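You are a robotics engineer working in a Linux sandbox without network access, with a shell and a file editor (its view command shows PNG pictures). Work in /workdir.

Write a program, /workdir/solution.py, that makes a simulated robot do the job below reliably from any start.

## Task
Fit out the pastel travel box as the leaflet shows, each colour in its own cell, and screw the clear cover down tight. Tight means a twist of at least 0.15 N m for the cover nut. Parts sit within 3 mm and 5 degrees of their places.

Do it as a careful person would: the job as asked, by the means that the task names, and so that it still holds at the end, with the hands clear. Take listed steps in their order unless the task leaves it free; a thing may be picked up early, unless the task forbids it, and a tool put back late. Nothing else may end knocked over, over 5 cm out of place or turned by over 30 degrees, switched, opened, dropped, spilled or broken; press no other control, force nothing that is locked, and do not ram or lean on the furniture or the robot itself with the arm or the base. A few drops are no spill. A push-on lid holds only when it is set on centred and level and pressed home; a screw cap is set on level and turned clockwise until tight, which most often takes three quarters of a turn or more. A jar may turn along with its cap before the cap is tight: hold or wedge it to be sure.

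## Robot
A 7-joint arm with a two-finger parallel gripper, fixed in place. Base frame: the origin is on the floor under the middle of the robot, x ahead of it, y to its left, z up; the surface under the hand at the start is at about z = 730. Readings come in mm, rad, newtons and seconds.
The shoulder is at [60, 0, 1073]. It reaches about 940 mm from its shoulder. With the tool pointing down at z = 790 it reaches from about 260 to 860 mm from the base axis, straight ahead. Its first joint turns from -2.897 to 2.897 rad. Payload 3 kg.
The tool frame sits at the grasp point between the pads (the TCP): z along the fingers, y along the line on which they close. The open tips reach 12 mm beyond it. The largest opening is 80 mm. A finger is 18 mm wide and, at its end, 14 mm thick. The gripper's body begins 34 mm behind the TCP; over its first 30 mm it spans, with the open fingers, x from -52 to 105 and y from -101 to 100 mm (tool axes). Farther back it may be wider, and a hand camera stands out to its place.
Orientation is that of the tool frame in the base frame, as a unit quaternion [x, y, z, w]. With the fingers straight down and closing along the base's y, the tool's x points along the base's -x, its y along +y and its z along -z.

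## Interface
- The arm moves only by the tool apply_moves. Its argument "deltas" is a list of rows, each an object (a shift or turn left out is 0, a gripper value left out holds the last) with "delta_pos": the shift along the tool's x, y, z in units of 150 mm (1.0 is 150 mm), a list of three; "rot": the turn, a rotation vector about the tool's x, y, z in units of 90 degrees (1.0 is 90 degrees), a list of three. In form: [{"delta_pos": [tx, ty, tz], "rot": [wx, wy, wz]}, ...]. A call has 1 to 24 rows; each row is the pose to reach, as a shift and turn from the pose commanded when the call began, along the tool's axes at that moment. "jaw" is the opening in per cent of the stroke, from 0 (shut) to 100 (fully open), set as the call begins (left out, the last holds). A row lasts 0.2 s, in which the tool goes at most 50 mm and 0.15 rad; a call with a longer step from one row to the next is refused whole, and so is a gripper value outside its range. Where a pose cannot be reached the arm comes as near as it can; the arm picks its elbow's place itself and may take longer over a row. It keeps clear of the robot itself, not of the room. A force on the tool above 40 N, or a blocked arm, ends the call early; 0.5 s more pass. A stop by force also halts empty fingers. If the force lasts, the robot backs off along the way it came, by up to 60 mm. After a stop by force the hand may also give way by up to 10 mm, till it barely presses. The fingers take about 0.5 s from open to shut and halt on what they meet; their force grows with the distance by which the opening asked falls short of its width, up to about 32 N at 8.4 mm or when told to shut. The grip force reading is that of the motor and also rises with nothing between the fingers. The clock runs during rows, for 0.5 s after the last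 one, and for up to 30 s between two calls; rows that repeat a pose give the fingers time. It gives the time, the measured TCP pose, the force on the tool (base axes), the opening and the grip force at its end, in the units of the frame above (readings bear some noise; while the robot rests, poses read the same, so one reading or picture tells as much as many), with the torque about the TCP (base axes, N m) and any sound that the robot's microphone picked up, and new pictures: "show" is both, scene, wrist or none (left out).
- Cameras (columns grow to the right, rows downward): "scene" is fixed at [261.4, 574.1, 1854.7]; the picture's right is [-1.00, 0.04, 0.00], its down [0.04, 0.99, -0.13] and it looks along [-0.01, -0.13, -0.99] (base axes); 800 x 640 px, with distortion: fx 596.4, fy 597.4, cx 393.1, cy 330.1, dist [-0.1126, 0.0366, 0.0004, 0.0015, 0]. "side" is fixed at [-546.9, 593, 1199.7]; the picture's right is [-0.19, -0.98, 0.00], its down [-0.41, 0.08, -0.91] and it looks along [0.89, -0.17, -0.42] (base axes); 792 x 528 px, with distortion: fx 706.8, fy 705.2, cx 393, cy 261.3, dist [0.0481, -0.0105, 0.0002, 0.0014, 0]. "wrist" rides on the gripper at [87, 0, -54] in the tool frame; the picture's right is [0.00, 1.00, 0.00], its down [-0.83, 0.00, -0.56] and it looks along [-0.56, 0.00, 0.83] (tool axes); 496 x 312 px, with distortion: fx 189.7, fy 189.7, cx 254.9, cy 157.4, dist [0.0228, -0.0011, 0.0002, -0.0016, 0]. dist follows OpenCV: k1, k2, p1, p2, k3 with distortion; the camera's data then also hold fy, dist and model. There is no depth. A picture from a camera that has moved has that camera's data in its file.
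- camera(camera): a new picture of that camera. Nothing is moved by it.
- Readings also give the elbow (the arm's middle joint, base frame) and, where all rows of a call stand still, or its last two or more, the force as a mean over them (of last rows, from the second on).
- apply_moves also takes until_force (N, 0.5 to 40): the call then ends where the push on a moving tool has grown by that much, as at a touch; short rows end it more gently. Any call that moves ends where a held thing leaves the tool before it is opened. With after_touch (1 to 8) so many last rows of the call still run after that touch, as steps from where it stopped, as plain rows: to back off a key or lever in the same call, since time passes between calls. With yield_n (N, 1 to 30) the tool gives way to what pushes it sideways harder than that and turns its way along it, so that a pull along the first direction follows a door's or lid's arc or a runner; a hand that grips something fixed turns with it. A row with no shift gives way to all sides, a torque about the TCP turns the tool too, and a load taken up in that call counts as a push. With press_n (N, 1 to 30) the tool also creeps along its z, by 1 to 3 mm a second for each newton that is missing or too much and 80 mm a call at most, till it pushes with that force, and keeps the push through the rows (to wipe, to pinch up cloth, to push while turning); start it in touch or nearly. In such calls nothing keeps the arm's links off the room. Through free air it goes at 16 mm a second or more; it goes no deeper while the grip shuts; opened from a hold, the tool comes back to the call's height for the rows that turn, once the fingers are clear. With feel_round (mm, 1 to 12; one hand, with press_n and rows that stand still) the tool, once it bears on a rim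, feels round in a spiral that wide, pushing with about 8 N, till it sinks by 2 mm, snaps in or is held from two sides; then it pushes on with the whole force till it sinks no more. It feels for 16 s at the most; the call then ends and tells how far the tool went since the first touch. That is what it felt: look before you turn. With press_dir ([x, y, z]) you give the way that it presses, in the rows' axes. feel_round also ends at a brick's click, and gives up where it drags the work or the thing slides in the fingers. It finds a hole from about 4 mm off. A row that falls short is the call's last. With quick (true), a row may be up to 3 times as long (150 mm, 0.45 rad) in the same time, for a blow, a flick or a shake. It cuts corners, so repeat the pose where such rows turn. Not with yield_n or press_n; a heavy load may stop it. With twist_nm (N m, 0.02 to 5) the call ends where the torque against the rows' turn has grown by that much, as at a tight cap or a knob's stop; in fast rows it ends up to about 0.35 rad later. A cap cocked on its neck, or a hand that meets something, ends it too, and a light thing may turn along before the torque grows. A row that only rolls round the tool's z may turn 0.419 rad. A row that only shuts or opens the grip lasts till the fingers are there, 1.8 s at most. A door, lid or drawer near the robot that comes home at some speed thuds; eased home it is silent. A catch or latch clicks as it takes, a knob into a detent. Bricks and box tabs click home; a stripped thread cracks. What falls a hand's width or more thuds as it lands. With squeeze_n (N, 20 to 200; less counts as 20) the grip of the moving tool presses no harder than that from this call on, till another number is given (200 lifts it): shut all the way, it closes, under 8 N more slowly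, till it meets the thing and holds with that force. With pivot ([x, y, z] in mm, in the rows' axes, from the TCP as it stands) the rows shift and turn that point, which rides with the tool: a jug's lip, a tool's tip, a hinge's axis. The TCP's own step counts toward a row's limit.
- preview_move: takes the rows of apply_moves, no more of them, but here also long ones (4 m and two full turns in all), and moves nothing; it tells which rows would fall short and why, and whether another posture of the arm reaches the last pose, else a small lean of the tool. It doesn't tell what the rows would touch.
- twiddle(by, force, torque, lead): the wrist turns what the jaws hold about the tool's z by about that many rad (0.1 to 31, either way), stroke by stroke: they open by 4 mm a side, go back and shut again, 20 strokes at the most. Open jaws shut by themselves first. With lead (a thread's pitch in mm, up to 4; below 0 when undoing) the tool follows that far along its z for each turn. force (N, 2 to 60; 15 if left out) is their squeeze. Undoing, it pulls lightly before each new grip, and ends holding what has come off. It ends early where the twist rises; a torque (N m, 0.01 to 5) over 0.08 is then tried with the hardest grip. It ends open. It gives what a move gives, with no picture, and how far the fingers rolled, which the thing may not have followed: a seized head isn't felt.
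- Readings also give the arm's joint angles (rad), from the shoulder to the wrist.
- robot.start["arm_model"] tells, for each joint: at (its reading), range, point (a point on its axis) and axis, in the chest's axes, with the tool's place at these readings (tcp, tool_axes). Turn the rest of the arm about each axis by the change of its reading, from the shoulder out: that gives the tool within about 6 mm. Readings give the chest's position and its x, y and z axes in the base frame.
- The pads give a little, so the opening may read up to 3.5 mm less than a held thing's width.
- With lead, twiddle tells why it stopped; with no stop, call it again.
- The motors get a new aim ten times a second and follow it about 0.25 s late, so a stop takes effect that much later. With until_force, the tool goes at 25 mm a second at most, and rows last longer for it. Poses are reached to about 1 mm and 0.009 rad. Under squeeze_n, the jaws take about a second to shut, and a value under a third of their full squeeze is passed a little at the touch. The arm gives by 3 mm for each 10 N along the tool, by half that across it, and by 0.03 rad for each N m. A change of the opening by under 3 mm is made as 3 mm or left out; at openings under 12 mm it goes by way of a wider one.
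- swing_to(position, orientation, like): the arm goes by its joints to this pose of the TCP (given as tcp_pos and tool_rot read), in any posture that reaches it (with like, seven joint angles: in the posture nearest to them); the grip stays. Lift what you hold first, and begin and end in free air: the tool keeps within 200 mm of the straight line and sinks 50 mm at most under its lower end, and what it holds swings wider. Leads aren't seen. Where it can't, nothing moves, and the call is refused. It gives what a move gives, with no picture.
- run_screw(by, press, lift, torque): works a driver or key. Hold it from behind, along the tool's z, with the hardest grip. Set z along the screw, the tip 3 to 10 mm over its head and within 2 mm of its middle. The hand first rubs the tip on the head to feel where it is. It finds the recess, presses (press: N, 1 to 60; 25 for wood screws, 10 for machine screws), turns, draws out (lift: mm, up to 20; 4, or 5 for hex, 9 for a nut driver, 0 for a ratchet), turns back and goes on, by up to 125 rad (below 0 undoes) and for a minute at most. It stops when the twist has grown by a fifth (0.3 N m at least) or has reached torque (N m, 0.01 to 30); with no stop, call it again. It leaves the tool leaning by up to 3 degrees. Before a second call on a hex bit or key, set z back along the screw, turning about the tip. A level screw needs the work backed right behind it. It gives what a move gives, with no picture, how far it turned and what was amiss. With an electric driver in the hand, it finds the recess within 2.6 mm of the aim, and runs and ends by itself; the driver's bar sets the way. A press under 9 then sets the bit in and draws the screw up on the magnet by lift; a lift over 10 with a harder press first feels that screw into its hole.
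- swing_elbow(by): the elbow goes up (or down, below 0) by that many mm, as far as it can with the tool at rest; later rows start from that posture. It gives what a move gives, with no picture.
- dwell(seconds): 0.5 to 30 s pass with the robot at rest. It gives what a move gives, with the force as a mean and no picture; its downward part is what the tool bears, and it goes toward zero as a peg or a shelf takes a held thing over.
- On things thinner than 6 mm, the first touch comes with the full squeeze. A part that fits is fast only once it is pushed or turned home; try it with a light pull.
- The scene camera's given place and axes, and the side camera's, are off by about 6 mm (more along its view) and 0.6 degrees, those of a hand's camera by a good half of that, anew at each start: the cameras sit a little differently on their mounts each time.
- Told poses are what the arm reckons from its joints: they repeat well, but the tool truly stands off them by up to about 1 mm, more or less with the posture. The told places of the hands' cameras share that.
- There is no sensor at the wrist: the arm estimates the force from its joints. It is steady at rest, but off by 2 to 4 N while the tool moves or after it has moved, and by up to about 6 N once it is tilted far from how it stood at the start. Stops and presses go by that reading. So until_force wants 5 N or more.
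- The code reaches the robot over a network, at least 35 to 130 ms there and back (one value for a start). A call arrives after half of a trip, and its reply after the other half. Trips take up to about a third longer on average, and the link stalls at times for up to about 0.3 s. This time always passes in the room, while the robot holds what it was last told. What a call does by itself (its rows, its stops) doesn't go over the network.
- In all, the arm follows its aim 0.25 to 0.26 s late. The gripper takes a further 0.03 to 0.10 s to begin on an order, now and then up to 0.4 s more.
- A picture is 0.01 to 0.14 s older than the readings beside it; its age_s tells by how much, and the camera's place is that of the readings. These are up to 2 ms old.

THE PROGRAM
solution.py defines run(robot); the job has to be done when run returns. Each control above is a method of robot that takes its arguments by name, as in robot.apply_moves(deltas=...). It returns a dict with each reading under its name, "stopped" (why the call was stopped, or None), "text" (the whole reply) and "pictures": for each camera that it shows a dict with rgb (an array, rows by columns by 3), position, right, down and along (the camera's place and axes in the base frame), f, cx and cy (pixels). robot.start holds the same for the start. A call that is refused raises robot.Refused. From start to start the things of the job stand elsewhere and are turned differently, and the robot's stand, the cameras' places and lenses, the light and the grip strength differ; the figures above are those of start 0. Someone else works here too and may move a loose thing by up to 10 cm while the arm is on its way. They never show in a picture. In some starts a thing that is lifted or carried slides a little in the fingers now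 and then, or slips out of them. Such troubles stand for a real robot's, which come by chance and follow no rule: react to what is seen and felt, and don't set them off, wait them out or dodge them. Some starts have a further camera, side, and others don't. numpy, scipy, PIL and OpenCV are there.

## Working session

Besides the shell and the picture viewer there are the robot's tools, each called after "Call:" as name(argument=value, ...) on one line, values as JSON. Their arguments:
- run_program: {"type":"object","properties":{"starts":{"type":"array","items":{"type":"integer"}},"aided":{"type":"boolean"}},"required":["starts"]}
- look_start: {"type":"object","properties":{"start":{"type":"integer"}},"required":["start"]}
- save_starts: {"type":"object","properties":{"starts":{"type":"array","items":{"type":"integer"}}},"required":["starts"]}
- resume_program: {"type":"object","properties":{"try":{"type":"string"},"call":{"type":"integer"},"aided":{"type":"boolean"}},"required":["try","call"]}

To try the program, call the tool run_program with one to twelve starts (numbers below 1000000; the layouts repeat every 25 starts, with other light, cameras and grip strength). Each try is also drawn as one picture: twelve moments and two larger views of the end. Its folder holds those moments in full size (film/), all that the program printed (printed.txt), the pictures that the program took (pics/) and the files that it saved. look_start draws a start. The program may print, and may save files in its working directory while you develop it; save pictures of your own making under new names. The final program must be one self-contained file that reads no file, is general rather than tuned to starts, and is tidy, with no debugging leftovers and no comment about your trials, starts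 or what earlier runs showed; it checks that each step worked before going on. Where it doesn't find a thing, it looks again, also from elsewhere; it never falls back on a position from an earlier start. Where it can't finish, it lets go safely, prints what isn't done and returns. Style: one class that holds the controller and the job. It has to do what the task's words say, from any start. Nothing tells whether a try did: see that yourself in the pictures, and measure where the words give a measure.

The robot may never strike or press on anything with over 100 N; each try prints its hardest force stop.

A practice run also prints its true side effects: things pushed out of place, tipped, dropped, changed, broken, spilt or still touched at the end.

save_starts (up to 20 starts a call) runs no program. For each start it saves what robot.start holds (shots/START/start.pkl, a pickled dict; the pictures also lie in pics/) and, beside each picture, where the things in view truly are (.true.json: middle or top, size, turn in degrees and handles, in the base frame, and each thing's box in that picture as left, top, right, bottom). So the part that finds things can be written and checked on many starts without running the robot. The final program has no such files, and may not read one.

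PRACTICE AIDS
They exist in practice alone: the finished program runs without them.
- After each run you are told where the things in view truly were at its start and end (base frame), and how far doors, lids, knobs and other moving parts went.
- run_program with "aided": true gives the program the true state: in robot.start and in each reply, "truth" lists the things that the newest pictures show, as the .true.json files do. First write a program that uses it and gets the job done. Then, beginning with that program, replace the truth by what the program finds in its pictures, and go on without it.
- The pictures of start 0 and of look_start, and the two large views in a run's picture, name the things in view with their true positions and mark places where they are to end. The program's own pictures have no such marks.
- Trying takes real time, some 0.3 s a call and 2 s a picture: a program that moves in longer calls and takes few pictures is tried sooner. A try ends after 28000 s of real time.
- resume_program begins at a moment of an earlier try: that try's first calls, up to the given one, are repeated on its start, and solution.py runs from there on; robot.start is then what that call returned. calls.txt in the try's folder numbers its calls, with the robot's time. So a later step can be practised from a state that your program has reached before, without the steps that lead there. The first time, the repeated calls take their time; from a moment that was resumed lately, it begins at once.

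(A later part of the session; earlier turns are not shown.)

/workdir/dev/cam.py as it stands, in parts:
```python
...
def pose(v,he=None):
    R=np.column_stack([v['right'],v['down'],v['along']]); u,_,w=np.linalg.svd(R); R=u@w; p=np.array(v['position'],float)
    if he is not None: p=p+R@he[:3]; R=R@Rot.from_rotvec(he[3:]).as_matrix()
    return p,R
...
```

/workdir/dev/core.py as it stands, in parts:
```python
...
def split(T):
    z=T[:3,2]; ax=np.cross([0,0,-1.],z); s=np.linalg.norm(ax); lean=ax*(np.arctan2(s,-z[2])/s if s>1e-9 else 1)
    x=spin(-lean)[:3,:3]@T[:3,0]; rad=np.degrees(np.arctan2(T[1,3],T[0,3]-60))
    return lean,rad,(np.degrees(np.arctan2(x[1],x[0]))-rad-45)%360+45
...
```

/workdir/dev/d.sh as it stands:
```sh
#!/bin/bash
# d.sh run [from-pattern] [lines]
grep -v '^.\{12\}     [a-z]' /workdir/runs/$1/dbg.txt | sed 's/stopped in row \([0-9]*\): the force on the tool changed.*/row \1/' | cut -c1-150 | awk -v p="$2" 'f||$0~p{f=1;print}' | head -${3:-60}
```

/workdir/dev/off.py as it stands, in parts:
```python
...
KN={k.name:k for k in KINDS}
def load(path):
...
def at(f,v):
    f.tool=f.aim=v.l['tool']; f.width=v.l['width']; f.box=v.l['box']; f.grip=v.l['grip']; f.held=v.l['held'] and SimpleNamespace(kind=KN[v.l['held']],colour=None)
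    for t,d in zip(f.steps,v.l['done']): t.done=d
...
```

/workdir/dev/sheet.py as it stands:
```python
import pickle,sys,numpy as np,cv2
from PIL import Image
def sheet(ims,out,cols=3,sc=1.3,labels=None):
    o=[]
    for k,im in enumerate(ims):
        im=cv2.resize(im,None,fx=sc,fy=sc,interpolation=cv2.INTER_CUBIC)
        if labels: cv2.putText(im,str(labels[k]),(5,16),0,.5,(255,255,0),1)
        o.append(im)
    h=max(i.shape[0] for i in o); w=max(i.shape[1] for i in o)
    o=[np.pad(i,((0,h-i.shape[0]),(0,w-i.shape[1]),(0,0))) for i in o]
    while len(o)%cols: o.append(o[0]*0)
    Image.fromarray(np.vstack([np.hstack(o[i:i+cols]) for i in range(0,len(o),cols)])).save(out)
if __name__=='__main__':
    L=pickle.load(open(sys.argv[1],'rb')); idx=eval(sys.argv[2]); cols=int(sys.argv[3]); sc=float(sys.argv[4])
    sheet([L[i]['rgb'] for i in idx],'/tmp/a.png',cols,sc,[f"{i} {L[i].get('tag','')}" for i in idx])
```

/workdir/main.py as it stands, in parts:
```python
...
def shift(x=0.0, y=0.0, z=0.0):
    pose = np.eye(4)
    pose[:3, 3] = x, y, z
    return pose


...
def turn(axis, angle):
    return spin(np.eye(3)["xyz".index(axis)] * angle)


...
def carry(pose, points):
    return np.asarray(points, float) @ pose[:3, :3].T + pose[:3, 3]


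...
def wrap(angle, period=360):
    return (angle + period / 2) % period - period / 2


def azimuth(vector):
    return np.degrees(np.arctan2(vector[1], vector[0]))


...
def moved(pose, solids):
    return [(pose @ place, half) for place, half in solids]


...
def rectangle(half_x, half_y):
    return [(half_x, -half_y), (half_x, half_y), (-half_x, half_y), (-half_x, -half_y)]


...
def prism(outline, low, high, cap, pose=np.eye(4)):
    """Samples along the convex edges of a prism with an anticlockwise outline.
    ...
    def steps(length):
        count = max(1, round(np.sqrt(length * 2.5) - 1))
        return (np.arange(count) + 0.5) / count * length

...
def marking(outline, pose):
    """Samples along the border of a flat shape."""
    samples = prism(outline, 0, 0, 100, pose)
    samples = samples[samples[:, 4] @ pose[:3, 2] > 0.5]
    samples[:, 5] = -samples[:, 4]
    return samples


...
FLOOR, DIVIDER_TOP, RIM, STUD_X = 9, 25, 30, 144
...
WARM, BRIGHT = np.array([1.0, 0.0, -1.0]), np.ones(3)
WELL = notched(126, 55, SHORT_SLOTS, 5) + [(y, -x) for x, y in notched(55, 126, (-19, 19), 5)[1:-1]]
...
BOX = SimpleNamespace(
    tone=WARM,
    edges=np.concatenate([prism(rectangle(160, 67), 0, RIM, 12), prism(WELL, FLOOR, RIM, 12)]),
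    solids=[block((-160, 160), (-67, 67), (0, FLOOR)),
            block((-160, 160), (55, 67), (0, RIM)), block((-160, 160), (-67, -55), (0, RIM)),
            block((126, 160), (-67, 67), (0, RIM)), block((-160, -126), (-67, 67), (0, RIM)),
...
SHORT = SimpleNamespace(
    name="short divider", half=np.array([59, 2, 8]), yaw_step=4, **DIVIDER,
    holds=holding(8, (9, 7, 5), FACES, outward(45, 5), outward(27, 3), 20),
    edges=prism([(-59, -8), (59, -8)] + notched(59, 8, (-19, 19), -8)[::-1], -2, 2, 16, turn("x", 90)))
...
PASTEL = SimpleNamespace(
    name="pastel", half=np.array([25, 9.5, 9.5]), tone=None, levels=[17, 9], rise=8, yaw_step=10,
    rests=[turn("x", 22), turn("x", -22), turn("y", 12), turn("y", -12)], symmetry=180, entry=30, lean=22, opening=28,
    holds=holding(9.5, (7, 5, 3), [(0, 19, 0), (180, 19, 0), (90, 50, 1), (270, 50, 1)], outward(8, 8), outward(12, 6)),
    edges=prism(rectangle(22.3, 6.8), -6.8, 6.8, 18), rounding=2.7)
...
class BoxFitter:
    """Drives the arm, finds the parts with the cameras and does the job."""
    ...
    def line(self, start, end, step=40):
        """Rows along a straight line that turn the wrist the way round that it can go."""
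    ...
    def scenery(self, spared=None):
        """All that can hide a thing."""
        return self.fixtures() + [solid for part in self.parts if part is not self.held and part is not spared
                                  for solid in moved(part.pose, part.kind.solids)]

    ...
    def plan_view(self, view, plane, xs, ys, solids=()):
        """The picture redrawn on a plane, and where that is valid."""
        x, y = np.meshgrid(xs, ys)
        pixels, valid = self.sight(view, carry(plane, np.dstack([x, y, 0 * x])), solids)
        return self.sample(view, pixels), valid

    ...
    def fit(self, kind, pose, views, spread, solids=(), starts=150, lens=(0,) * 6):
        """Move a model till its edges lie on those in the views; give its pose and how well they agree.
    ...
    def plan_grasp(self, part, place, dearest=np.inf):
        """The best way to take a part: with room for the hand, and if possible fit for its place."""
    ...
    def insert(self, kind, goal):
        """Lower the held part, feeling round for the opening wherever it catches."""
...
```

View /tmp/a.png

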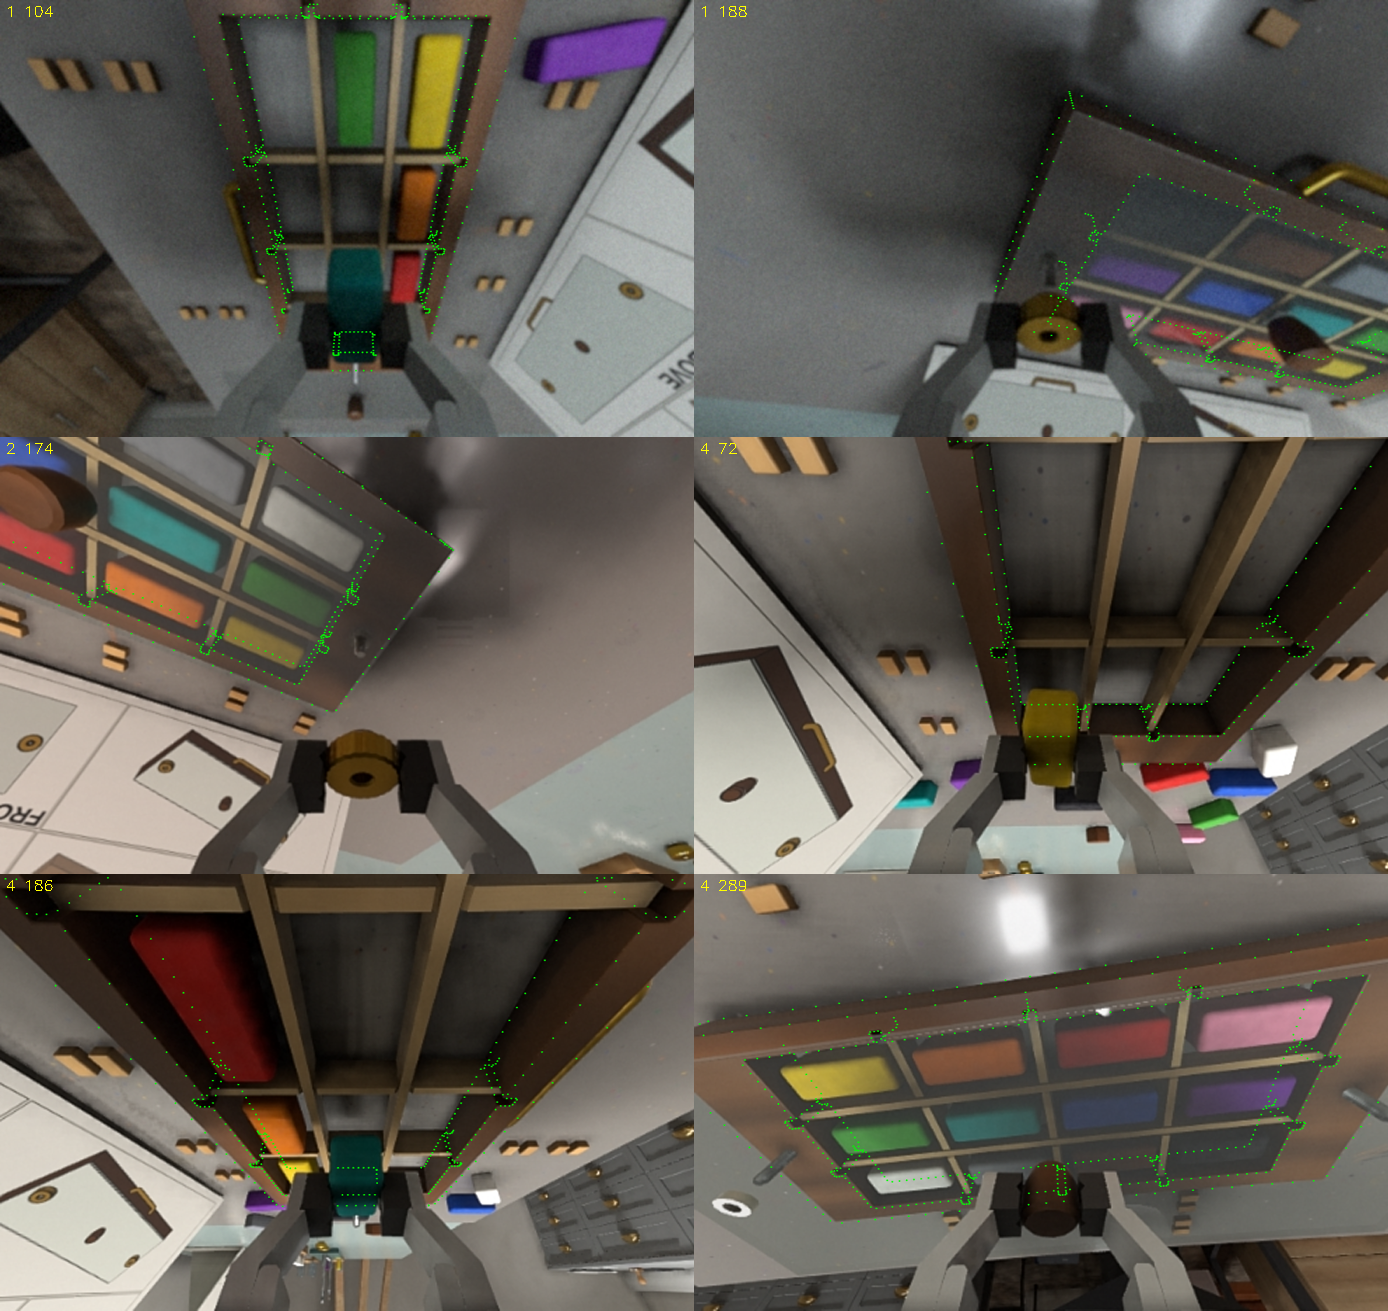

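```bash
cd /workdir && cat > dev/slides.py <<'E'
import sys,re; sys.path.insert(0,'/workdir/dev')
from off import *
for path in sorted(glob.glob('/workdir/runs/'+sys.argv[1]+'_*')):
    D=pickle.load(open(path+'/log.pkl','rb')); L=D['log']; print('#',path[-10:]); ref=None
    if 0: print(L[40]['truth'][1])
    for i,l in enumerate(L):
        if not l['held'] or not l['truth']: continue
        T=l['tool']; c=[t for t in l['truth'] if l['held'].split()[-1] in t['name'] and 'box' not in t['name']]
        if not c: continue
        want=(T@l['grip'])[:3,3]; t=min(c,key=lambda t:norm(t['centre']-want))
        if norm(t['centre']-want)>25: continue
        p=carry(inv(T),t['centre'])
        if l['tag']=='ref': ref=p; E=globals().setdefault('E',[]); E.append(p-l['grip'][:3,3]); continue
        if ref is not None and norm(p-ref)>1.8: print(i,l['tag'],l['held'],'slid',p-ref,'est err',l['grip'][:3,3]-p); ref=p
print(np.mean(E,0),np.std(E,0))
E
python dev/slides.py 023; python - <<'E'
import pickle
L=pickle.load(open('/workdir/runs/023_start1/log.pkl','rb'))['log']; print(L[40]['truth'][1])
E
```

```text
# 023_start1
77 present pastel slid [ 1.5 -0.7  0.7] est err [-3.6 -0.1  1.2]
83 present pastel slid [ 1.9 -1.   0.5] est err [-0.4 -0.3  1.6]
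143 present pastel slid [ 2.  -0.8  0.4] est err [-1.2 -0.4  2. ]
151 present pastel slid [-1.4 -1.7  0.6] est err [2.1 0.9 1.2]
# 023_start2
48 present short divider slid [ 0.4 -1.   2. ] est err [-0.4  0.7 -1.1]
54 lifted long divider slid [-0.1  0.5  5.1] est err [ 0.  -0.7 -4.9]
# 023_start3
# 023_start4
34 present short divider slid [ 1.8 -1.2 -0.7] est err [0.7 1.1 1.1]
41 present short divider slid [1.2 1.5 0.1] est err [ 0.8 -1.3  0.2]
65 present long divider slid [ 0.1 -0.6  2.6] est err [ 2.1  0.8 -2.2]
71 present pastel slid [-1.9  0.2  0.8] est err [ 5.3 -0.8 -0.8]
73 recover pastel slid [1.9 1.  0.4] est err [ 3.2 -1.9 -1.2]
106 recover pastel slid [2.1 0.8 1.1] est err [-0.  -1.   0.2]
132 recover pastel slid [ 2.1  1.9 -0. ] est err [ 0.  -1.4  0.9]
156 present pastel slid [ 0.1 -0.2  3.1] est err [ 2.  -0.1 -2. ]
163 present pastel slid [-0.9 -2.1  0.3] est err [1.1 0.1 0.6]
171 present pastel slid [-0.1 -0.5  2.8] est err [-1.9 -0.  -1.9]
178 present pastel slid [-0.4 -1.8  0.3] est err [ 1.6 -0.1  0.6]
185 present pastel slid [-2.8 -1.6 -1.1] est err [1.3 0.5 4.4]
187 recover pastel slid [ 1.8  1.3 -0.1] est err [-0.4 -1.2  0.7]
218 present pastel slid [ 0.9 -2.4  0.9] est err [-2.2  0.5 -0.1]
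225 present pastel slid [ 1.4 -1.2  1.9] est err [-1.8 -0.3 -0.8]
242 recover pastel slid [-0.1  1.7  0.9] est err [ 2.5 -2.  -0.2]
# 023_start5
42 present short divider slid [ 1.9 -0.2 -0.2] est err [-0.9  0.1  0.2]
# 023_start6
# 023_start7
108 present pastel slid [-0.2 -0.2  2.1] est err [ 0.6  0.5 -0.5]
# 023_start8
[-0.6  0.2 -1.1] [1.1 0.6 0.8]
{'name': 'short divider', 'centre': [366.0, 607.0, 788.0], 'size': [118.0, 4.0, 16.0], 'yaw': -45.0, 'tilt': 19, 'foot_top_z': [780.0, 797.0]}
```

```bash
cd /workdir && cat > dev/sm.py <<'E'
import sys,re,glob
for p in sorted(glob.glob('/workdir/runs/'+sys.argv[1]+'_*'),key=lambda p:int(p.split('start')[1])):
    out=[];cur=None;pres=False
    for l in open(p+'/dbg.txt'):
        w=l.split()
        if len(w)>3 and w[2]=='==' and w[3]!='recover': cur=[w[3],0,'']; out.append(cur); pres=False
        elif cur and len(w)>3:
            if w[2]=='goal': pres=True
            elif w[2]=='STOP' and pres and 'twist' not in l: cur[1]+=1
            elif w[2] in('proud','box'): pres=False; cur[1]-=(w[2]=='proud' and not cur[2]); cur[2]=cur[2] or (' ' if w[2]=='proud' else '')
            elif w[2]=='inspect':
                m=re.search(r'\[(\S+) (\S+) (\S+) \| (\S+)',l); e=[float(x) for x in m.groups()]
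                if (e[0]**2+e[1]**2)**.5>float(sys.argv[2]) or abs(e[3])>2 or float(w[-1])<.4: cur[2]=f'({e[0]},{e[1]},{e[3]}° q{w[-1]})'
            elif w[2]=='TROUBLE': cur[2]+='!'
            elif w[2] in('set','shove'): cur[2]+=w[2][:2]
    print(p.split('start')[1],' '.join(f"{n}{'w'*max(0,k-1)}{e.strip()}" for n,k,e in out if k>1 or e.strip()))
E
python dev/sm.py 023 1.8; dev/d.sh 023_start7 "== 2" 34 | cut -c1-140; grep -h "40" runs/023_start[47]/dbg.txt | grep -v "changed by" | grep STOP | cut -c1-200 | grep -iv "twist" | grep -i "above\|40 N"
```

```text
1 10!se 14(0.6,-1.1,-0.2° q0.36) 18!se 18!se 18!
2 2ww 3w 12(-0.2,-3.2,0.0° q0.74) 19!se 19!se 19!
3 19!se 19!se 19!
4 1ww 5!se 6!se 6!se 10!se 14!se 15(2.0,0.2,-0.4° q0.7) 17!!!
5 2! 2! 2!
6 2w 4w 6(-0.1,-3.9,-0.5° q0.74) 10(-0.1,-2.8,-0.0° q0.74) 19!se 19!se 19!
7 2! 2w 8(1.9,-0.1,-0.3° q0.56) 9(2.4,0.0,-0.1° q0.56) 17w 18!se 18! 18wwwww!
8 2! 2! 2!
 124  181.7  == 2 short divider real 240
 126  189.4    locate [44] [103.3 118.8 8.0 | 0.2 p0.0 r0.0] 0.52
 128  197.1    locate [44, 45] [103.5 118.7 8.0 | 0.1 p0.0 r0.1] 0.49
 131  200.6    STOP [93.7 112.2 21.7 | 0.4 p0.1 r-18.4] F [-0.1 -1.1  0.3] w 4.8 stopped in row 1: the force on the tool passed its limit at
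 134  202.3    take [93.4 111.6 21.8 | 0.2 p0.0 r-18.0] gap 3.3 cost 3.1 direct True t 5.4 w 4.8 [10.1 -0.0 14.3 | 0.0 p0.0 r-0.0]
 136  205.9    box [48] [0.6 0.1 0.0 | -0.0 p0.0 r0.0] 0.61 0.6
 136  205.9    grip 48 [10.1 -0.0 14.3 | 0.0 p0.0 r-0.0] 0.13 0.17 0
 138  207.3    box [49] [-0.4 0.0 0.0 | 0.0 p0.0 r0.0] 0.61 0.61
 138  207.3    grip 49 [10.1 -0.0 14.3 | 0.0 p0.0 r-0.0] 0.07 0.11 0
 139  208.3    goal [64.0 -10.1 31.3 | 90.0 p0.0 r0.0] off [0.2 0.1 -24.9 | -0.4 p-0.3 r0.0]
 146  217.8    proud -4.2
 150  222.8    proud -4.2
 150  222.8    TROUBLE the short divider is not home
 150  222.8  == recover
 155  233.4  regain 50 [0.0 0.2 0.0 | 0.1 p0.0 r0.0]
 193  275.7  survey 18 to pic 68
 193  275.7  == 2 short divider real 325
 195  294.6    locate [69] [104.1 116.8 8.9 | -0.7 p1.1 r26.2] 0.59
 197  298.6    locate [69, 70] [104.5 116.3 9.1 | -0.1 p0.7 r23.8] 0.51
 203  304.1    take [98.8 113.2 21.4 | -0.7 p1.1 r-20.2] gap 2.7 cost 2.0 direct True t 1.4 w 2.9 [4.7 -0.0 12.8 | 0.0 p0.0 r-0.0]
 206  308.8    box [73] [0.4 -0.2 0.0 | -0.1 p0.0 r0.0] 0.61 0.61
 206  308.8    grip 73 [4.2 0.8 12.4 | 0.4 p-0.1 r0.1] 0.4 0.5 1.3
 208  310.2    box [74] [-0.1 0.1 0.0 | -0.0 p0.0 r0.0] 0.61 0.59
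 208  310.2    grip 74 [4.2 0.7 12.1 | 0.4 p-0.0 r0.1] 0.43 0.49 0.4
 209  311.2    goal [63.4 -4.2 29.1 | 90.4 p-0.0 r-0.1] off [0.2 0.9 -25.7 | 0.2 p-0.1 r-0.1]
 210  312.4    STOP [64.4 -4.0 52.1 | 90.2 p0.3 r-0.0] F [-1.3 -0.8  2.5] w 2.9 row 3
 212  319.5    STOP [63.8 -3.5 30.9 | 90.2 p-0.1 r-0.0] F [ 0.8 -1.5  2.8] w 2.9 row 6
 217  326.0    STOP [64.1 41.7 37.2 | 90.2 p-0.1 r-0.0] F [ 0.5 -1.6  2.3] w 0.0 row 7
 218  327.0    proud 0.2
 221  331.2    STOP [64.7 -41.0 37.2 | 90.2 p0.0 r0.0] F [-1.  -1.7  3.6] w 0.0 row 7
 222  332.0    proud 0.2
 224  333.6    box [75] [1.3 -1.7 0.0 | 0.0 p0.0 r0.0] 0.63 0.62
 224  333.6    inspect 75 [0.9 0.3 0.0 | -0.0 p-0.0 r0.0] 0.65
 224  333.6  == 3 long divider real 371
  27   35.0  STOP [-0.4 0.5 20.8 | -89.8 p0.0 r0.0] F [-0.9  0.1  1.4] w 0.0 stopped in row 5: the force on the tool passed its limit at 40 N (the readings are from af  
 131  200.6    STOP [93.7 112.2 21.7 | 0.4 p0.1 r-18.4] F [-0.1 -1.1  0.3] w 4.8 stopped in row 1: the force on the tool passed its limit at 40 N (the readings are from af  
```

```bash
cd /workdir && dev/d.sh 023_start8 "== 2" 8; dev/d.sh 023_start5 "== 2" 8; grep -m3 "short divider 0" runs/023_start[58]/dbg.txt | cut -c1-120; dev/d.sh 023_start6 "== 6" 13 | cut -c1-140;  dev/d.sh 023_start2 "== 12" 13 | cut -c1-140; cat > /tmp/t.py <<'E'
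import sys,re; sys.path.insert(0,'/workdir/dev')
from off import *
ims=[];lab=[]
for r,I in ((7,(45,46,47)),(8,(12,13)),(5,(20,))):
    f,V=load(f'023_start{r}')
    for i in I: ims.append(V[i].rgb); lab.append(f'{r} {i}')
sheet(ims,'/tmp/a.png',3,.9,lab)
E
python /tmp/t.py
```

```text
 123  172.0  == 2 short divider real 224
 123  172.0    no grasp [-109.1 92.1 8.2 | 5.0 p0.0 r0.1] 15.9
 123  172.0    no grasp [-49.3 97.3 8.2 | 5.0 p0.0 r0.1] 4.3
 123  172.0    no grasp [-9.5 100.8 8.2 | 5.0 p0.0 r0.1] 2.9
 123  172.0    no grasp [-109.1 92.1 8.2 | 5.0 p0.0 r0.1] 7.2
 123  172.0    take [94.3 111.1 21.9 | -0.0 p-0.0 r-18.0] gap 3.4 cost 3.1 direct True t 7.2 w 0.0 
 123  172.0    TROUBLE the hand cannot get at the short divider
 123  172.0  == recover
 127  171.6  == 2 short divider real 227
 127  171.6    no grasp [-431.4 132.2 0.8 | 64.6 p4.9 r-86.3] 0.0
 127  171.6    no grasp [-431.4 132.2 0.8 | 64.6 p4.9 r-86.3] 0.0
 127  171.6    take [-307.9 116.3 19.1 | -149.1 p0.0 r0.0] gap 7.0 cost 0.1 direct True t 0.0 w 0.0 
 127  171.6    TROUBLE the hand cannot get at the short divider
 127  171.6  == recover
 131  175.7  regain 44 [0.4 0.1 0.0 | 0.1 p0.0 r0.0]
 167  212.4  survey 18 to pic 62
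runs/023_start5/dbg.txt:  68   76.8      short divider 0.63 [-431.4 132.2 0.8 | 64.6 p4.9 r-86.3]
runs/023_start5/dbg.txt:  68   76.8      short divider 0.53 [-306.9 116.4 8.6 | 31.1 p-0.0 r0.1]
runs/023_start5/dbg.txt:  68   76.8      short divider 0.47 [104.3 118.1 8.3 | -0.0 p0.0 r0.0]
runs/023_start8/dbg.txt:  67   76.4      short divider 0.58 [-200.0 118.2 8.1 | -0.1 p0.0 r0.1]
runs/023_start8/dbg.txt:  67   76.4      short divider 0.53 [104.1 117.9 8.2 | -0.1 p0.0 r0.1]
runs/023_start8/dbg.txt:  67   76.4      short divider 0.57 [-109.1 92.1 8.2 | 5.0 p0.0 r0.1]
 232  303.8  == 6 orange real 340
 234  306.7    locate [72] [-257.7 -179.9 9.3 | -0.6 p0.0 r-0.0] 0.83
 236  309.0    locate [72, 73] [-257.8 -179.8 9.5 | -1.2 p-0.0 r0.0] 0.64
 242  314.3    take [-265.8 -185.6 27.2 | -0.6 p0.0 r-12.0] gap 2.7 cost 3.1 direct True t 0.7 w 18.6 [8.1 -0.0 18.1 | 0.0 p0.0 r-0.0]
 244  317.0    box [76] [-0.3 0.5 0.0 | -0.0 p0.0 r0.0] 0.65 0.63
 244  317.0    grip 76 [8.1 -0.0 18.0 | 0.0 p-0.0 r0.0] 0.41 0.44 0.1
 246  318.3    box [77] [-0.2 -0.3 0.0 | 0.1 p0.0 r0.0] 0.56 0.59
 246  318.3    grip 77 [8.1 0.0 17.9 | 0.0 p-0.1 r0.0] 0.4 0.42 0.2
 247  319.2    goal [-40.1 38.0 43.2 | 0.0 p-0.1 r-0.0] off [-0.8 -0.4 -18.3 | -0.2 p0.0 r-0.1]
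 252  324.3    box [78] [0.5 0.3 0.0 | -0.1 p0.0 r0.0] 0.58 0.55
 252  324.3    inspect 78 [-0.1 -3.9 -0.2 | -0.5 p0.0 r0.0] 0.74
 252  324.3  == 7 red real 359
 254  327.2    locate [79] [-293.4 -12.8 9.4 | 34.0 p-0.0 r0.0] 0.85
 359  481.5  == 12 purple real 497
 361  484.1    locate [114] [-303.4 132.1 9.4 | 129.7 p0.0 r-0.0] 0.68
 363  485.8    locate [114, 115] [-303.5 132.2 9.5 | 129.5 p0.0 r-0.0] 0.61
 369  491.7    take [-307.3 128.9 23.4 | -50.3 p-0.0 r-12.0] gap 5.6 cost 0.8 direct True t 0.0 w 19.4 [0.3 -0.0 14.3 | 180.0 p0.0 r0.0]
 371  494.9    box [118] [-0.2 0.8 0.0 | 0.0 p0.0 r0.0] 0.63 0.61
 371  494.9    grip 118 [-0.1 0.3 14.0 | -179.9 p-0.0 r-0.0] 0.4 0.42 0.6
 373  496.4    box [119] [0.0 0.1 0.0 | 0.0 p0.0 r0.0] 0.58 0.59
 373  496.4    grip 119 [-0.3 0.4 13.4 | -180.0 p-0.2 r-0.0] 0.4 0.45 0.8
 374  497.4    goal [96.3 0.4 43.3 | 0.0 p0.2 r-0.0] off [0.1 0.2 -14.6 | 0.2 p0.2 r-0.0]
 379  502.6    box [120] [0.4 -0.6 0.0 | -0.0 p0.0 r0.0] 0.67 0.68
 379  502.6    inspect 120 [-0.2 -3.2 -0.2 | 0.0 p0.0 r0.0] 0.74
 379  502.6  == 13 white real 514
 381  506.0    locate [121] [-226.3 29.0 7.2 | 0.7 p-0.1 r0.2] 0.47
```

View /tmp/a.png

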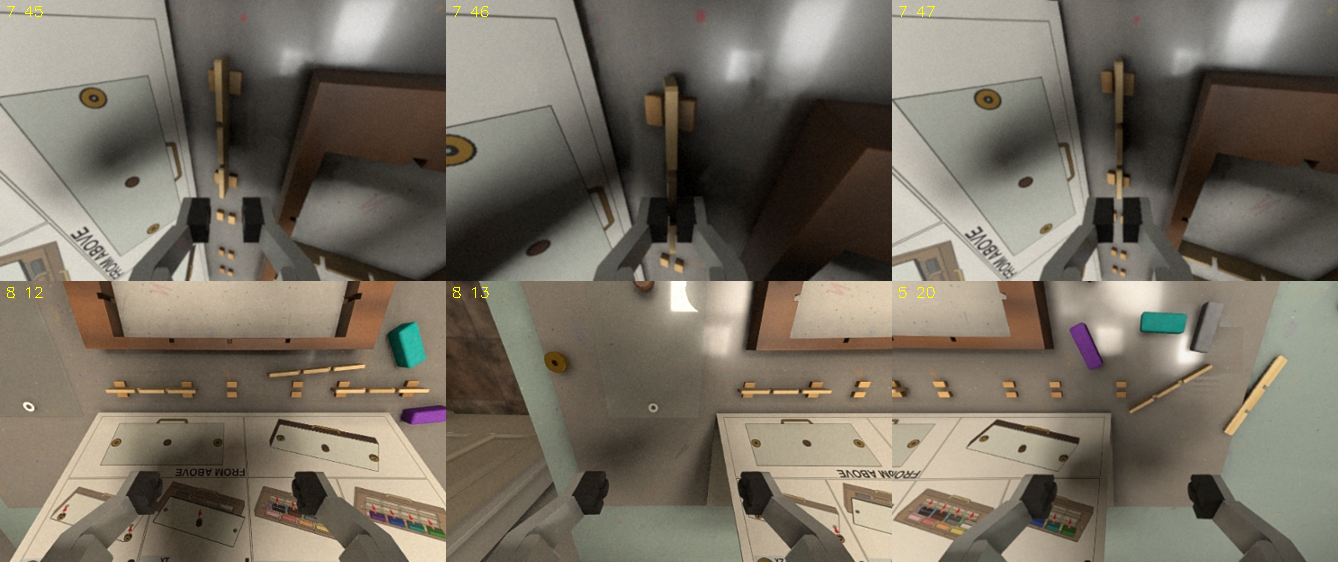

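```bash
cd /workdir && cat > dev/lay.py <<'E'
import sys; sys.path.insert(0,'/workdir/dev')
from off import *
def layout(n):
    T=[]
    for m in (n,n+25):
        for p in glob.glob(f'/workdir/shots/{m}/pics/*.true.json'):
            J=json.load(open(p)); J=J if isinstance(J,list) else J.get('things',J)
            for t in J:
                c=t.get('centre') or t.get('middle')
                if m==n and c and not any(u['name']==t['name'] and norm(np.subtract(u['c'],c))<8 for u in T): T.append(dict(t,c=c))
    S=pickle.load(open(f'/workdir/shots/{n}/start.pkl','rb')); f=BoxFitter(SimpleNamespace(start=S))
    b=[t for t in T if 'box' in t['name']][0]; B=shift(*b['c'][:2],738.4)@turn('z',b['yaw'])
    if B[:3,1]@(B[:3,3]-f.shoulder)<0: B=B@turn('z',180)
    f.box=f.bench=B@shift(0,10)
    for t in T:
        k=KN.get(t['name'].replace('jumbo ',''))
        if k:
            P=shift(*t['c'])@turn('z',t['yaw']); tilt=t.get('tilt',0)
            if k is not PASTEL and tilt>45: P=P@turn('x',90)
            if tilt<3 or tilt>80: z=abs(P[2,:3])@k.half; P[2,3]=738.4+z-(8.3 if P[2,3]-z<734 else 0)
            f.parts.append(SimpleNamespace(kind=k,pose=P,colour=None,tilt=tilt))
    return f
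if __name__=='__main__':
  for n in range(25):
    f=layout(n); out=[]
    for p in f.parts:
        if p.kind is PASTEL: continue
        x,y,z=carry(inv(f.bench),p.pose[:3,3])
        if min(abs(y-118),abs(y+119),abs(y+155))<1.6 and abs(wrap(azimuth((inv(f.bench)@p.pose)[:3,0]),180))<1.5: continue
        g=f.plan_grasp(p,f.steps[0 if p.kind is SHORT else 3].place)
        if g is None or g.cost>2.5 or p.tilt>5: out.append(f"{p.kind.name[:1]}({x:.0f},{y:.0f},{wrap(azimuth((inv(f.bench)@p.pose)[:3,0]),180):.0f}° t{p.tilt} R{norm((p.pose[:3,3]-f.shoulder)[:2]):.0f}) {g and round(g.cost,1)}")
    print(n,sum(p.kind is not PASTEL for p in f.parts),*out)
E
timeout 550 python dev/lay.py
```

```text
0 5 s(-431,102,-9° t8 R784) 0.2 s(-117,134,0° t0 R690) None
1 5
2 5
3 5
4 5 s(-451,138,79° t0 R864) 3.9
5 5 s(-432,133,65° t101 R830) None
6 5
7 5
8 5 s(-110,91,5° t0 R670) None
9 5
10 5
11 5 s(-113,94,7° t0 R649) None
12 5 s(-287,185,-49° t0 R835) None
13 5
14 5 s(24,92,5° t0 R643) None
15 5
16 5
17 5
18 5
19 5
20 5 s(7,87,2° t0 R667) None
21 5
22 5
23 5
24 5
```

```bash
cd /workdir && cat > /tmp/t.py <<'E'
import sys,re; sys.path.insert(0,'/workdir/dev')
from off import *
f,V=load('023_start2'); ims=[]
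for v in (V[12],[w for w in V if w.tag=='take'][1]):
    v.fingers=[]; w=v.l['width']
    P=v.tool@shift(9,0,0)@np.array([[0,0,1,0],[1,0,0,0],[0,1,0,0],[0,0,0,1.]])
    ys=np.arange(-5,45,.1); zs=np.arange(-40,16,.1)
    im,ok=f.plan_view(v,P,ys+w/2,zs); im=np.uint8(np.clip(255*(im/255)**.6,0,255)*ok[...,None]).copy()
    for y in (0,14,26): cv2.line(im,(int((y+5)*10),0),(int((y+5)*10),560),(0,255,0),1)
    for z in (12,0,-12,-24,-36): cv2.line(im,(0,int((z+40)*10)),(500,int((z+40)*10)),(255,255,0),1)
    ims.append(im)
sheet(ims,'/tmp/a.png',2,.9,['a','b'])
E
python /tmp/t.py
```

```text
(no output)
```

View /tmp/a.png

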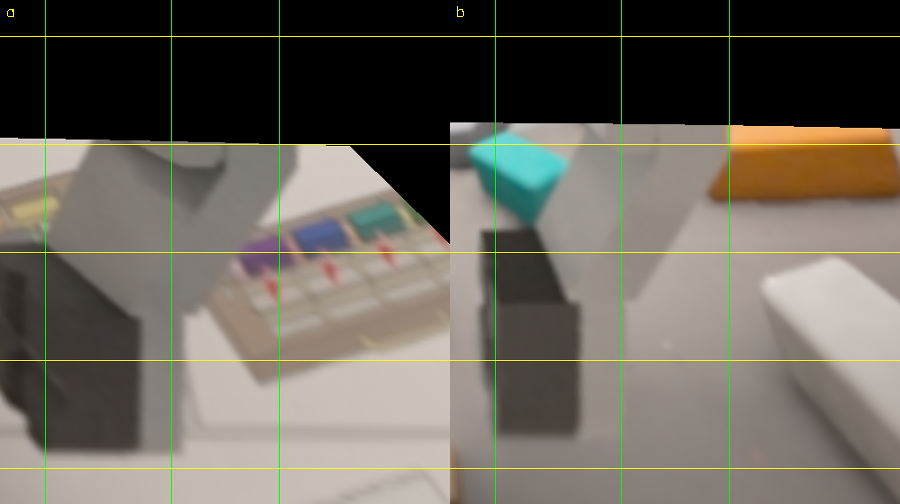

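```bash
cd /workdir && cat > /tmp/t.py <<'E'
import sys,re; sys.path.insert(0,'/workdir/dev')
from off import *
rng=np.random.default_rng(1); np.set_printoptions(precision=2)
OUT=prism(rectangle(160,67),0,RIM,12); W=prism(WELL,FLOOR,RIM,12); TOP=W[W[:,0,2]>RIM-.1]; 
def model(f,var):
    div=[marking(rectangle(s.kind.half[0]-5,2),s.place@shift(z=8)) for s in f.steps[:5] if s.done]
    if var==0: return BOX.edges
    if var==1: return np.concatenate([OUT,TOP if div else W]+div)
    if var==2: return np.concatenate([OUT,prism(rectangle(126,55),FLOOR,RIM,12)[lambda e:0] if 0 else marking(rectangle(126,55),shift(z=RIM))]+div) if div else BOX.edges
res={}
for r in (1,2,4,6,7):
  f,V=load(f'023_start{r}')
  for v in [v for v in V[30:] if v.tag in('present','inspect')][r%2::2]:
    at(f,v); box=f.box; f.parts=[]; hs=moved(f.tool@f.grip,f.held.kind.solids) if f.held else []
    for var in (0,1,2):
      e=model(f,var); M=SimpleNamespace(tone=WARM,edges=e); E=SimpleNamespace(tone=WARM,edges=e[abs(e[:,1,0])<.5])
      for k in range(2):
        a=rng.uniform(0,6.28); d=rng.uniform(12,100)*k; f.box=box@shift(d*np.cos(a),d*np.sin(a))@turn('z',rng.normal()*3*k)
        S=f.scenery()+hs; p,q=f.fit(M,f.box,[v],(3,3,0,0,0,1.5),S,80); qe=f.fit(E,p,[v],(.3,.3,0,0,0,0),S,1)[1]
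        res.setdefault((var,k),[]).append((q,qe,min(q,qe),*(inv(box)@p)[:2,3]))
for var in range(3):
    g=np.array(res[var,0]); b=np.array(res[var,1]); print(var,len(g),'good',np.percentile(g[:,2],[0,2,10,50]),'bad',np.percentile(b[:,2],[50,90,97,100]),'d',g[:,3:].std(0))
E
python /tmp/t.py
```

```text
0 160 good [0.26 0.31 0.4  0.5 ] bad [0.1  0.19 0.26 0.35] d [0.38 0.36]
1 160 good [0.26 0.41 0.48 0.59] bad [0.09 0.2  0.28 0.62] d [0.41 0.36]
2 160 good [0.19 0.35 0.41 0.5 ] bad [0.08 0.25 0.29 0.49] d [0.45 0.37]
```

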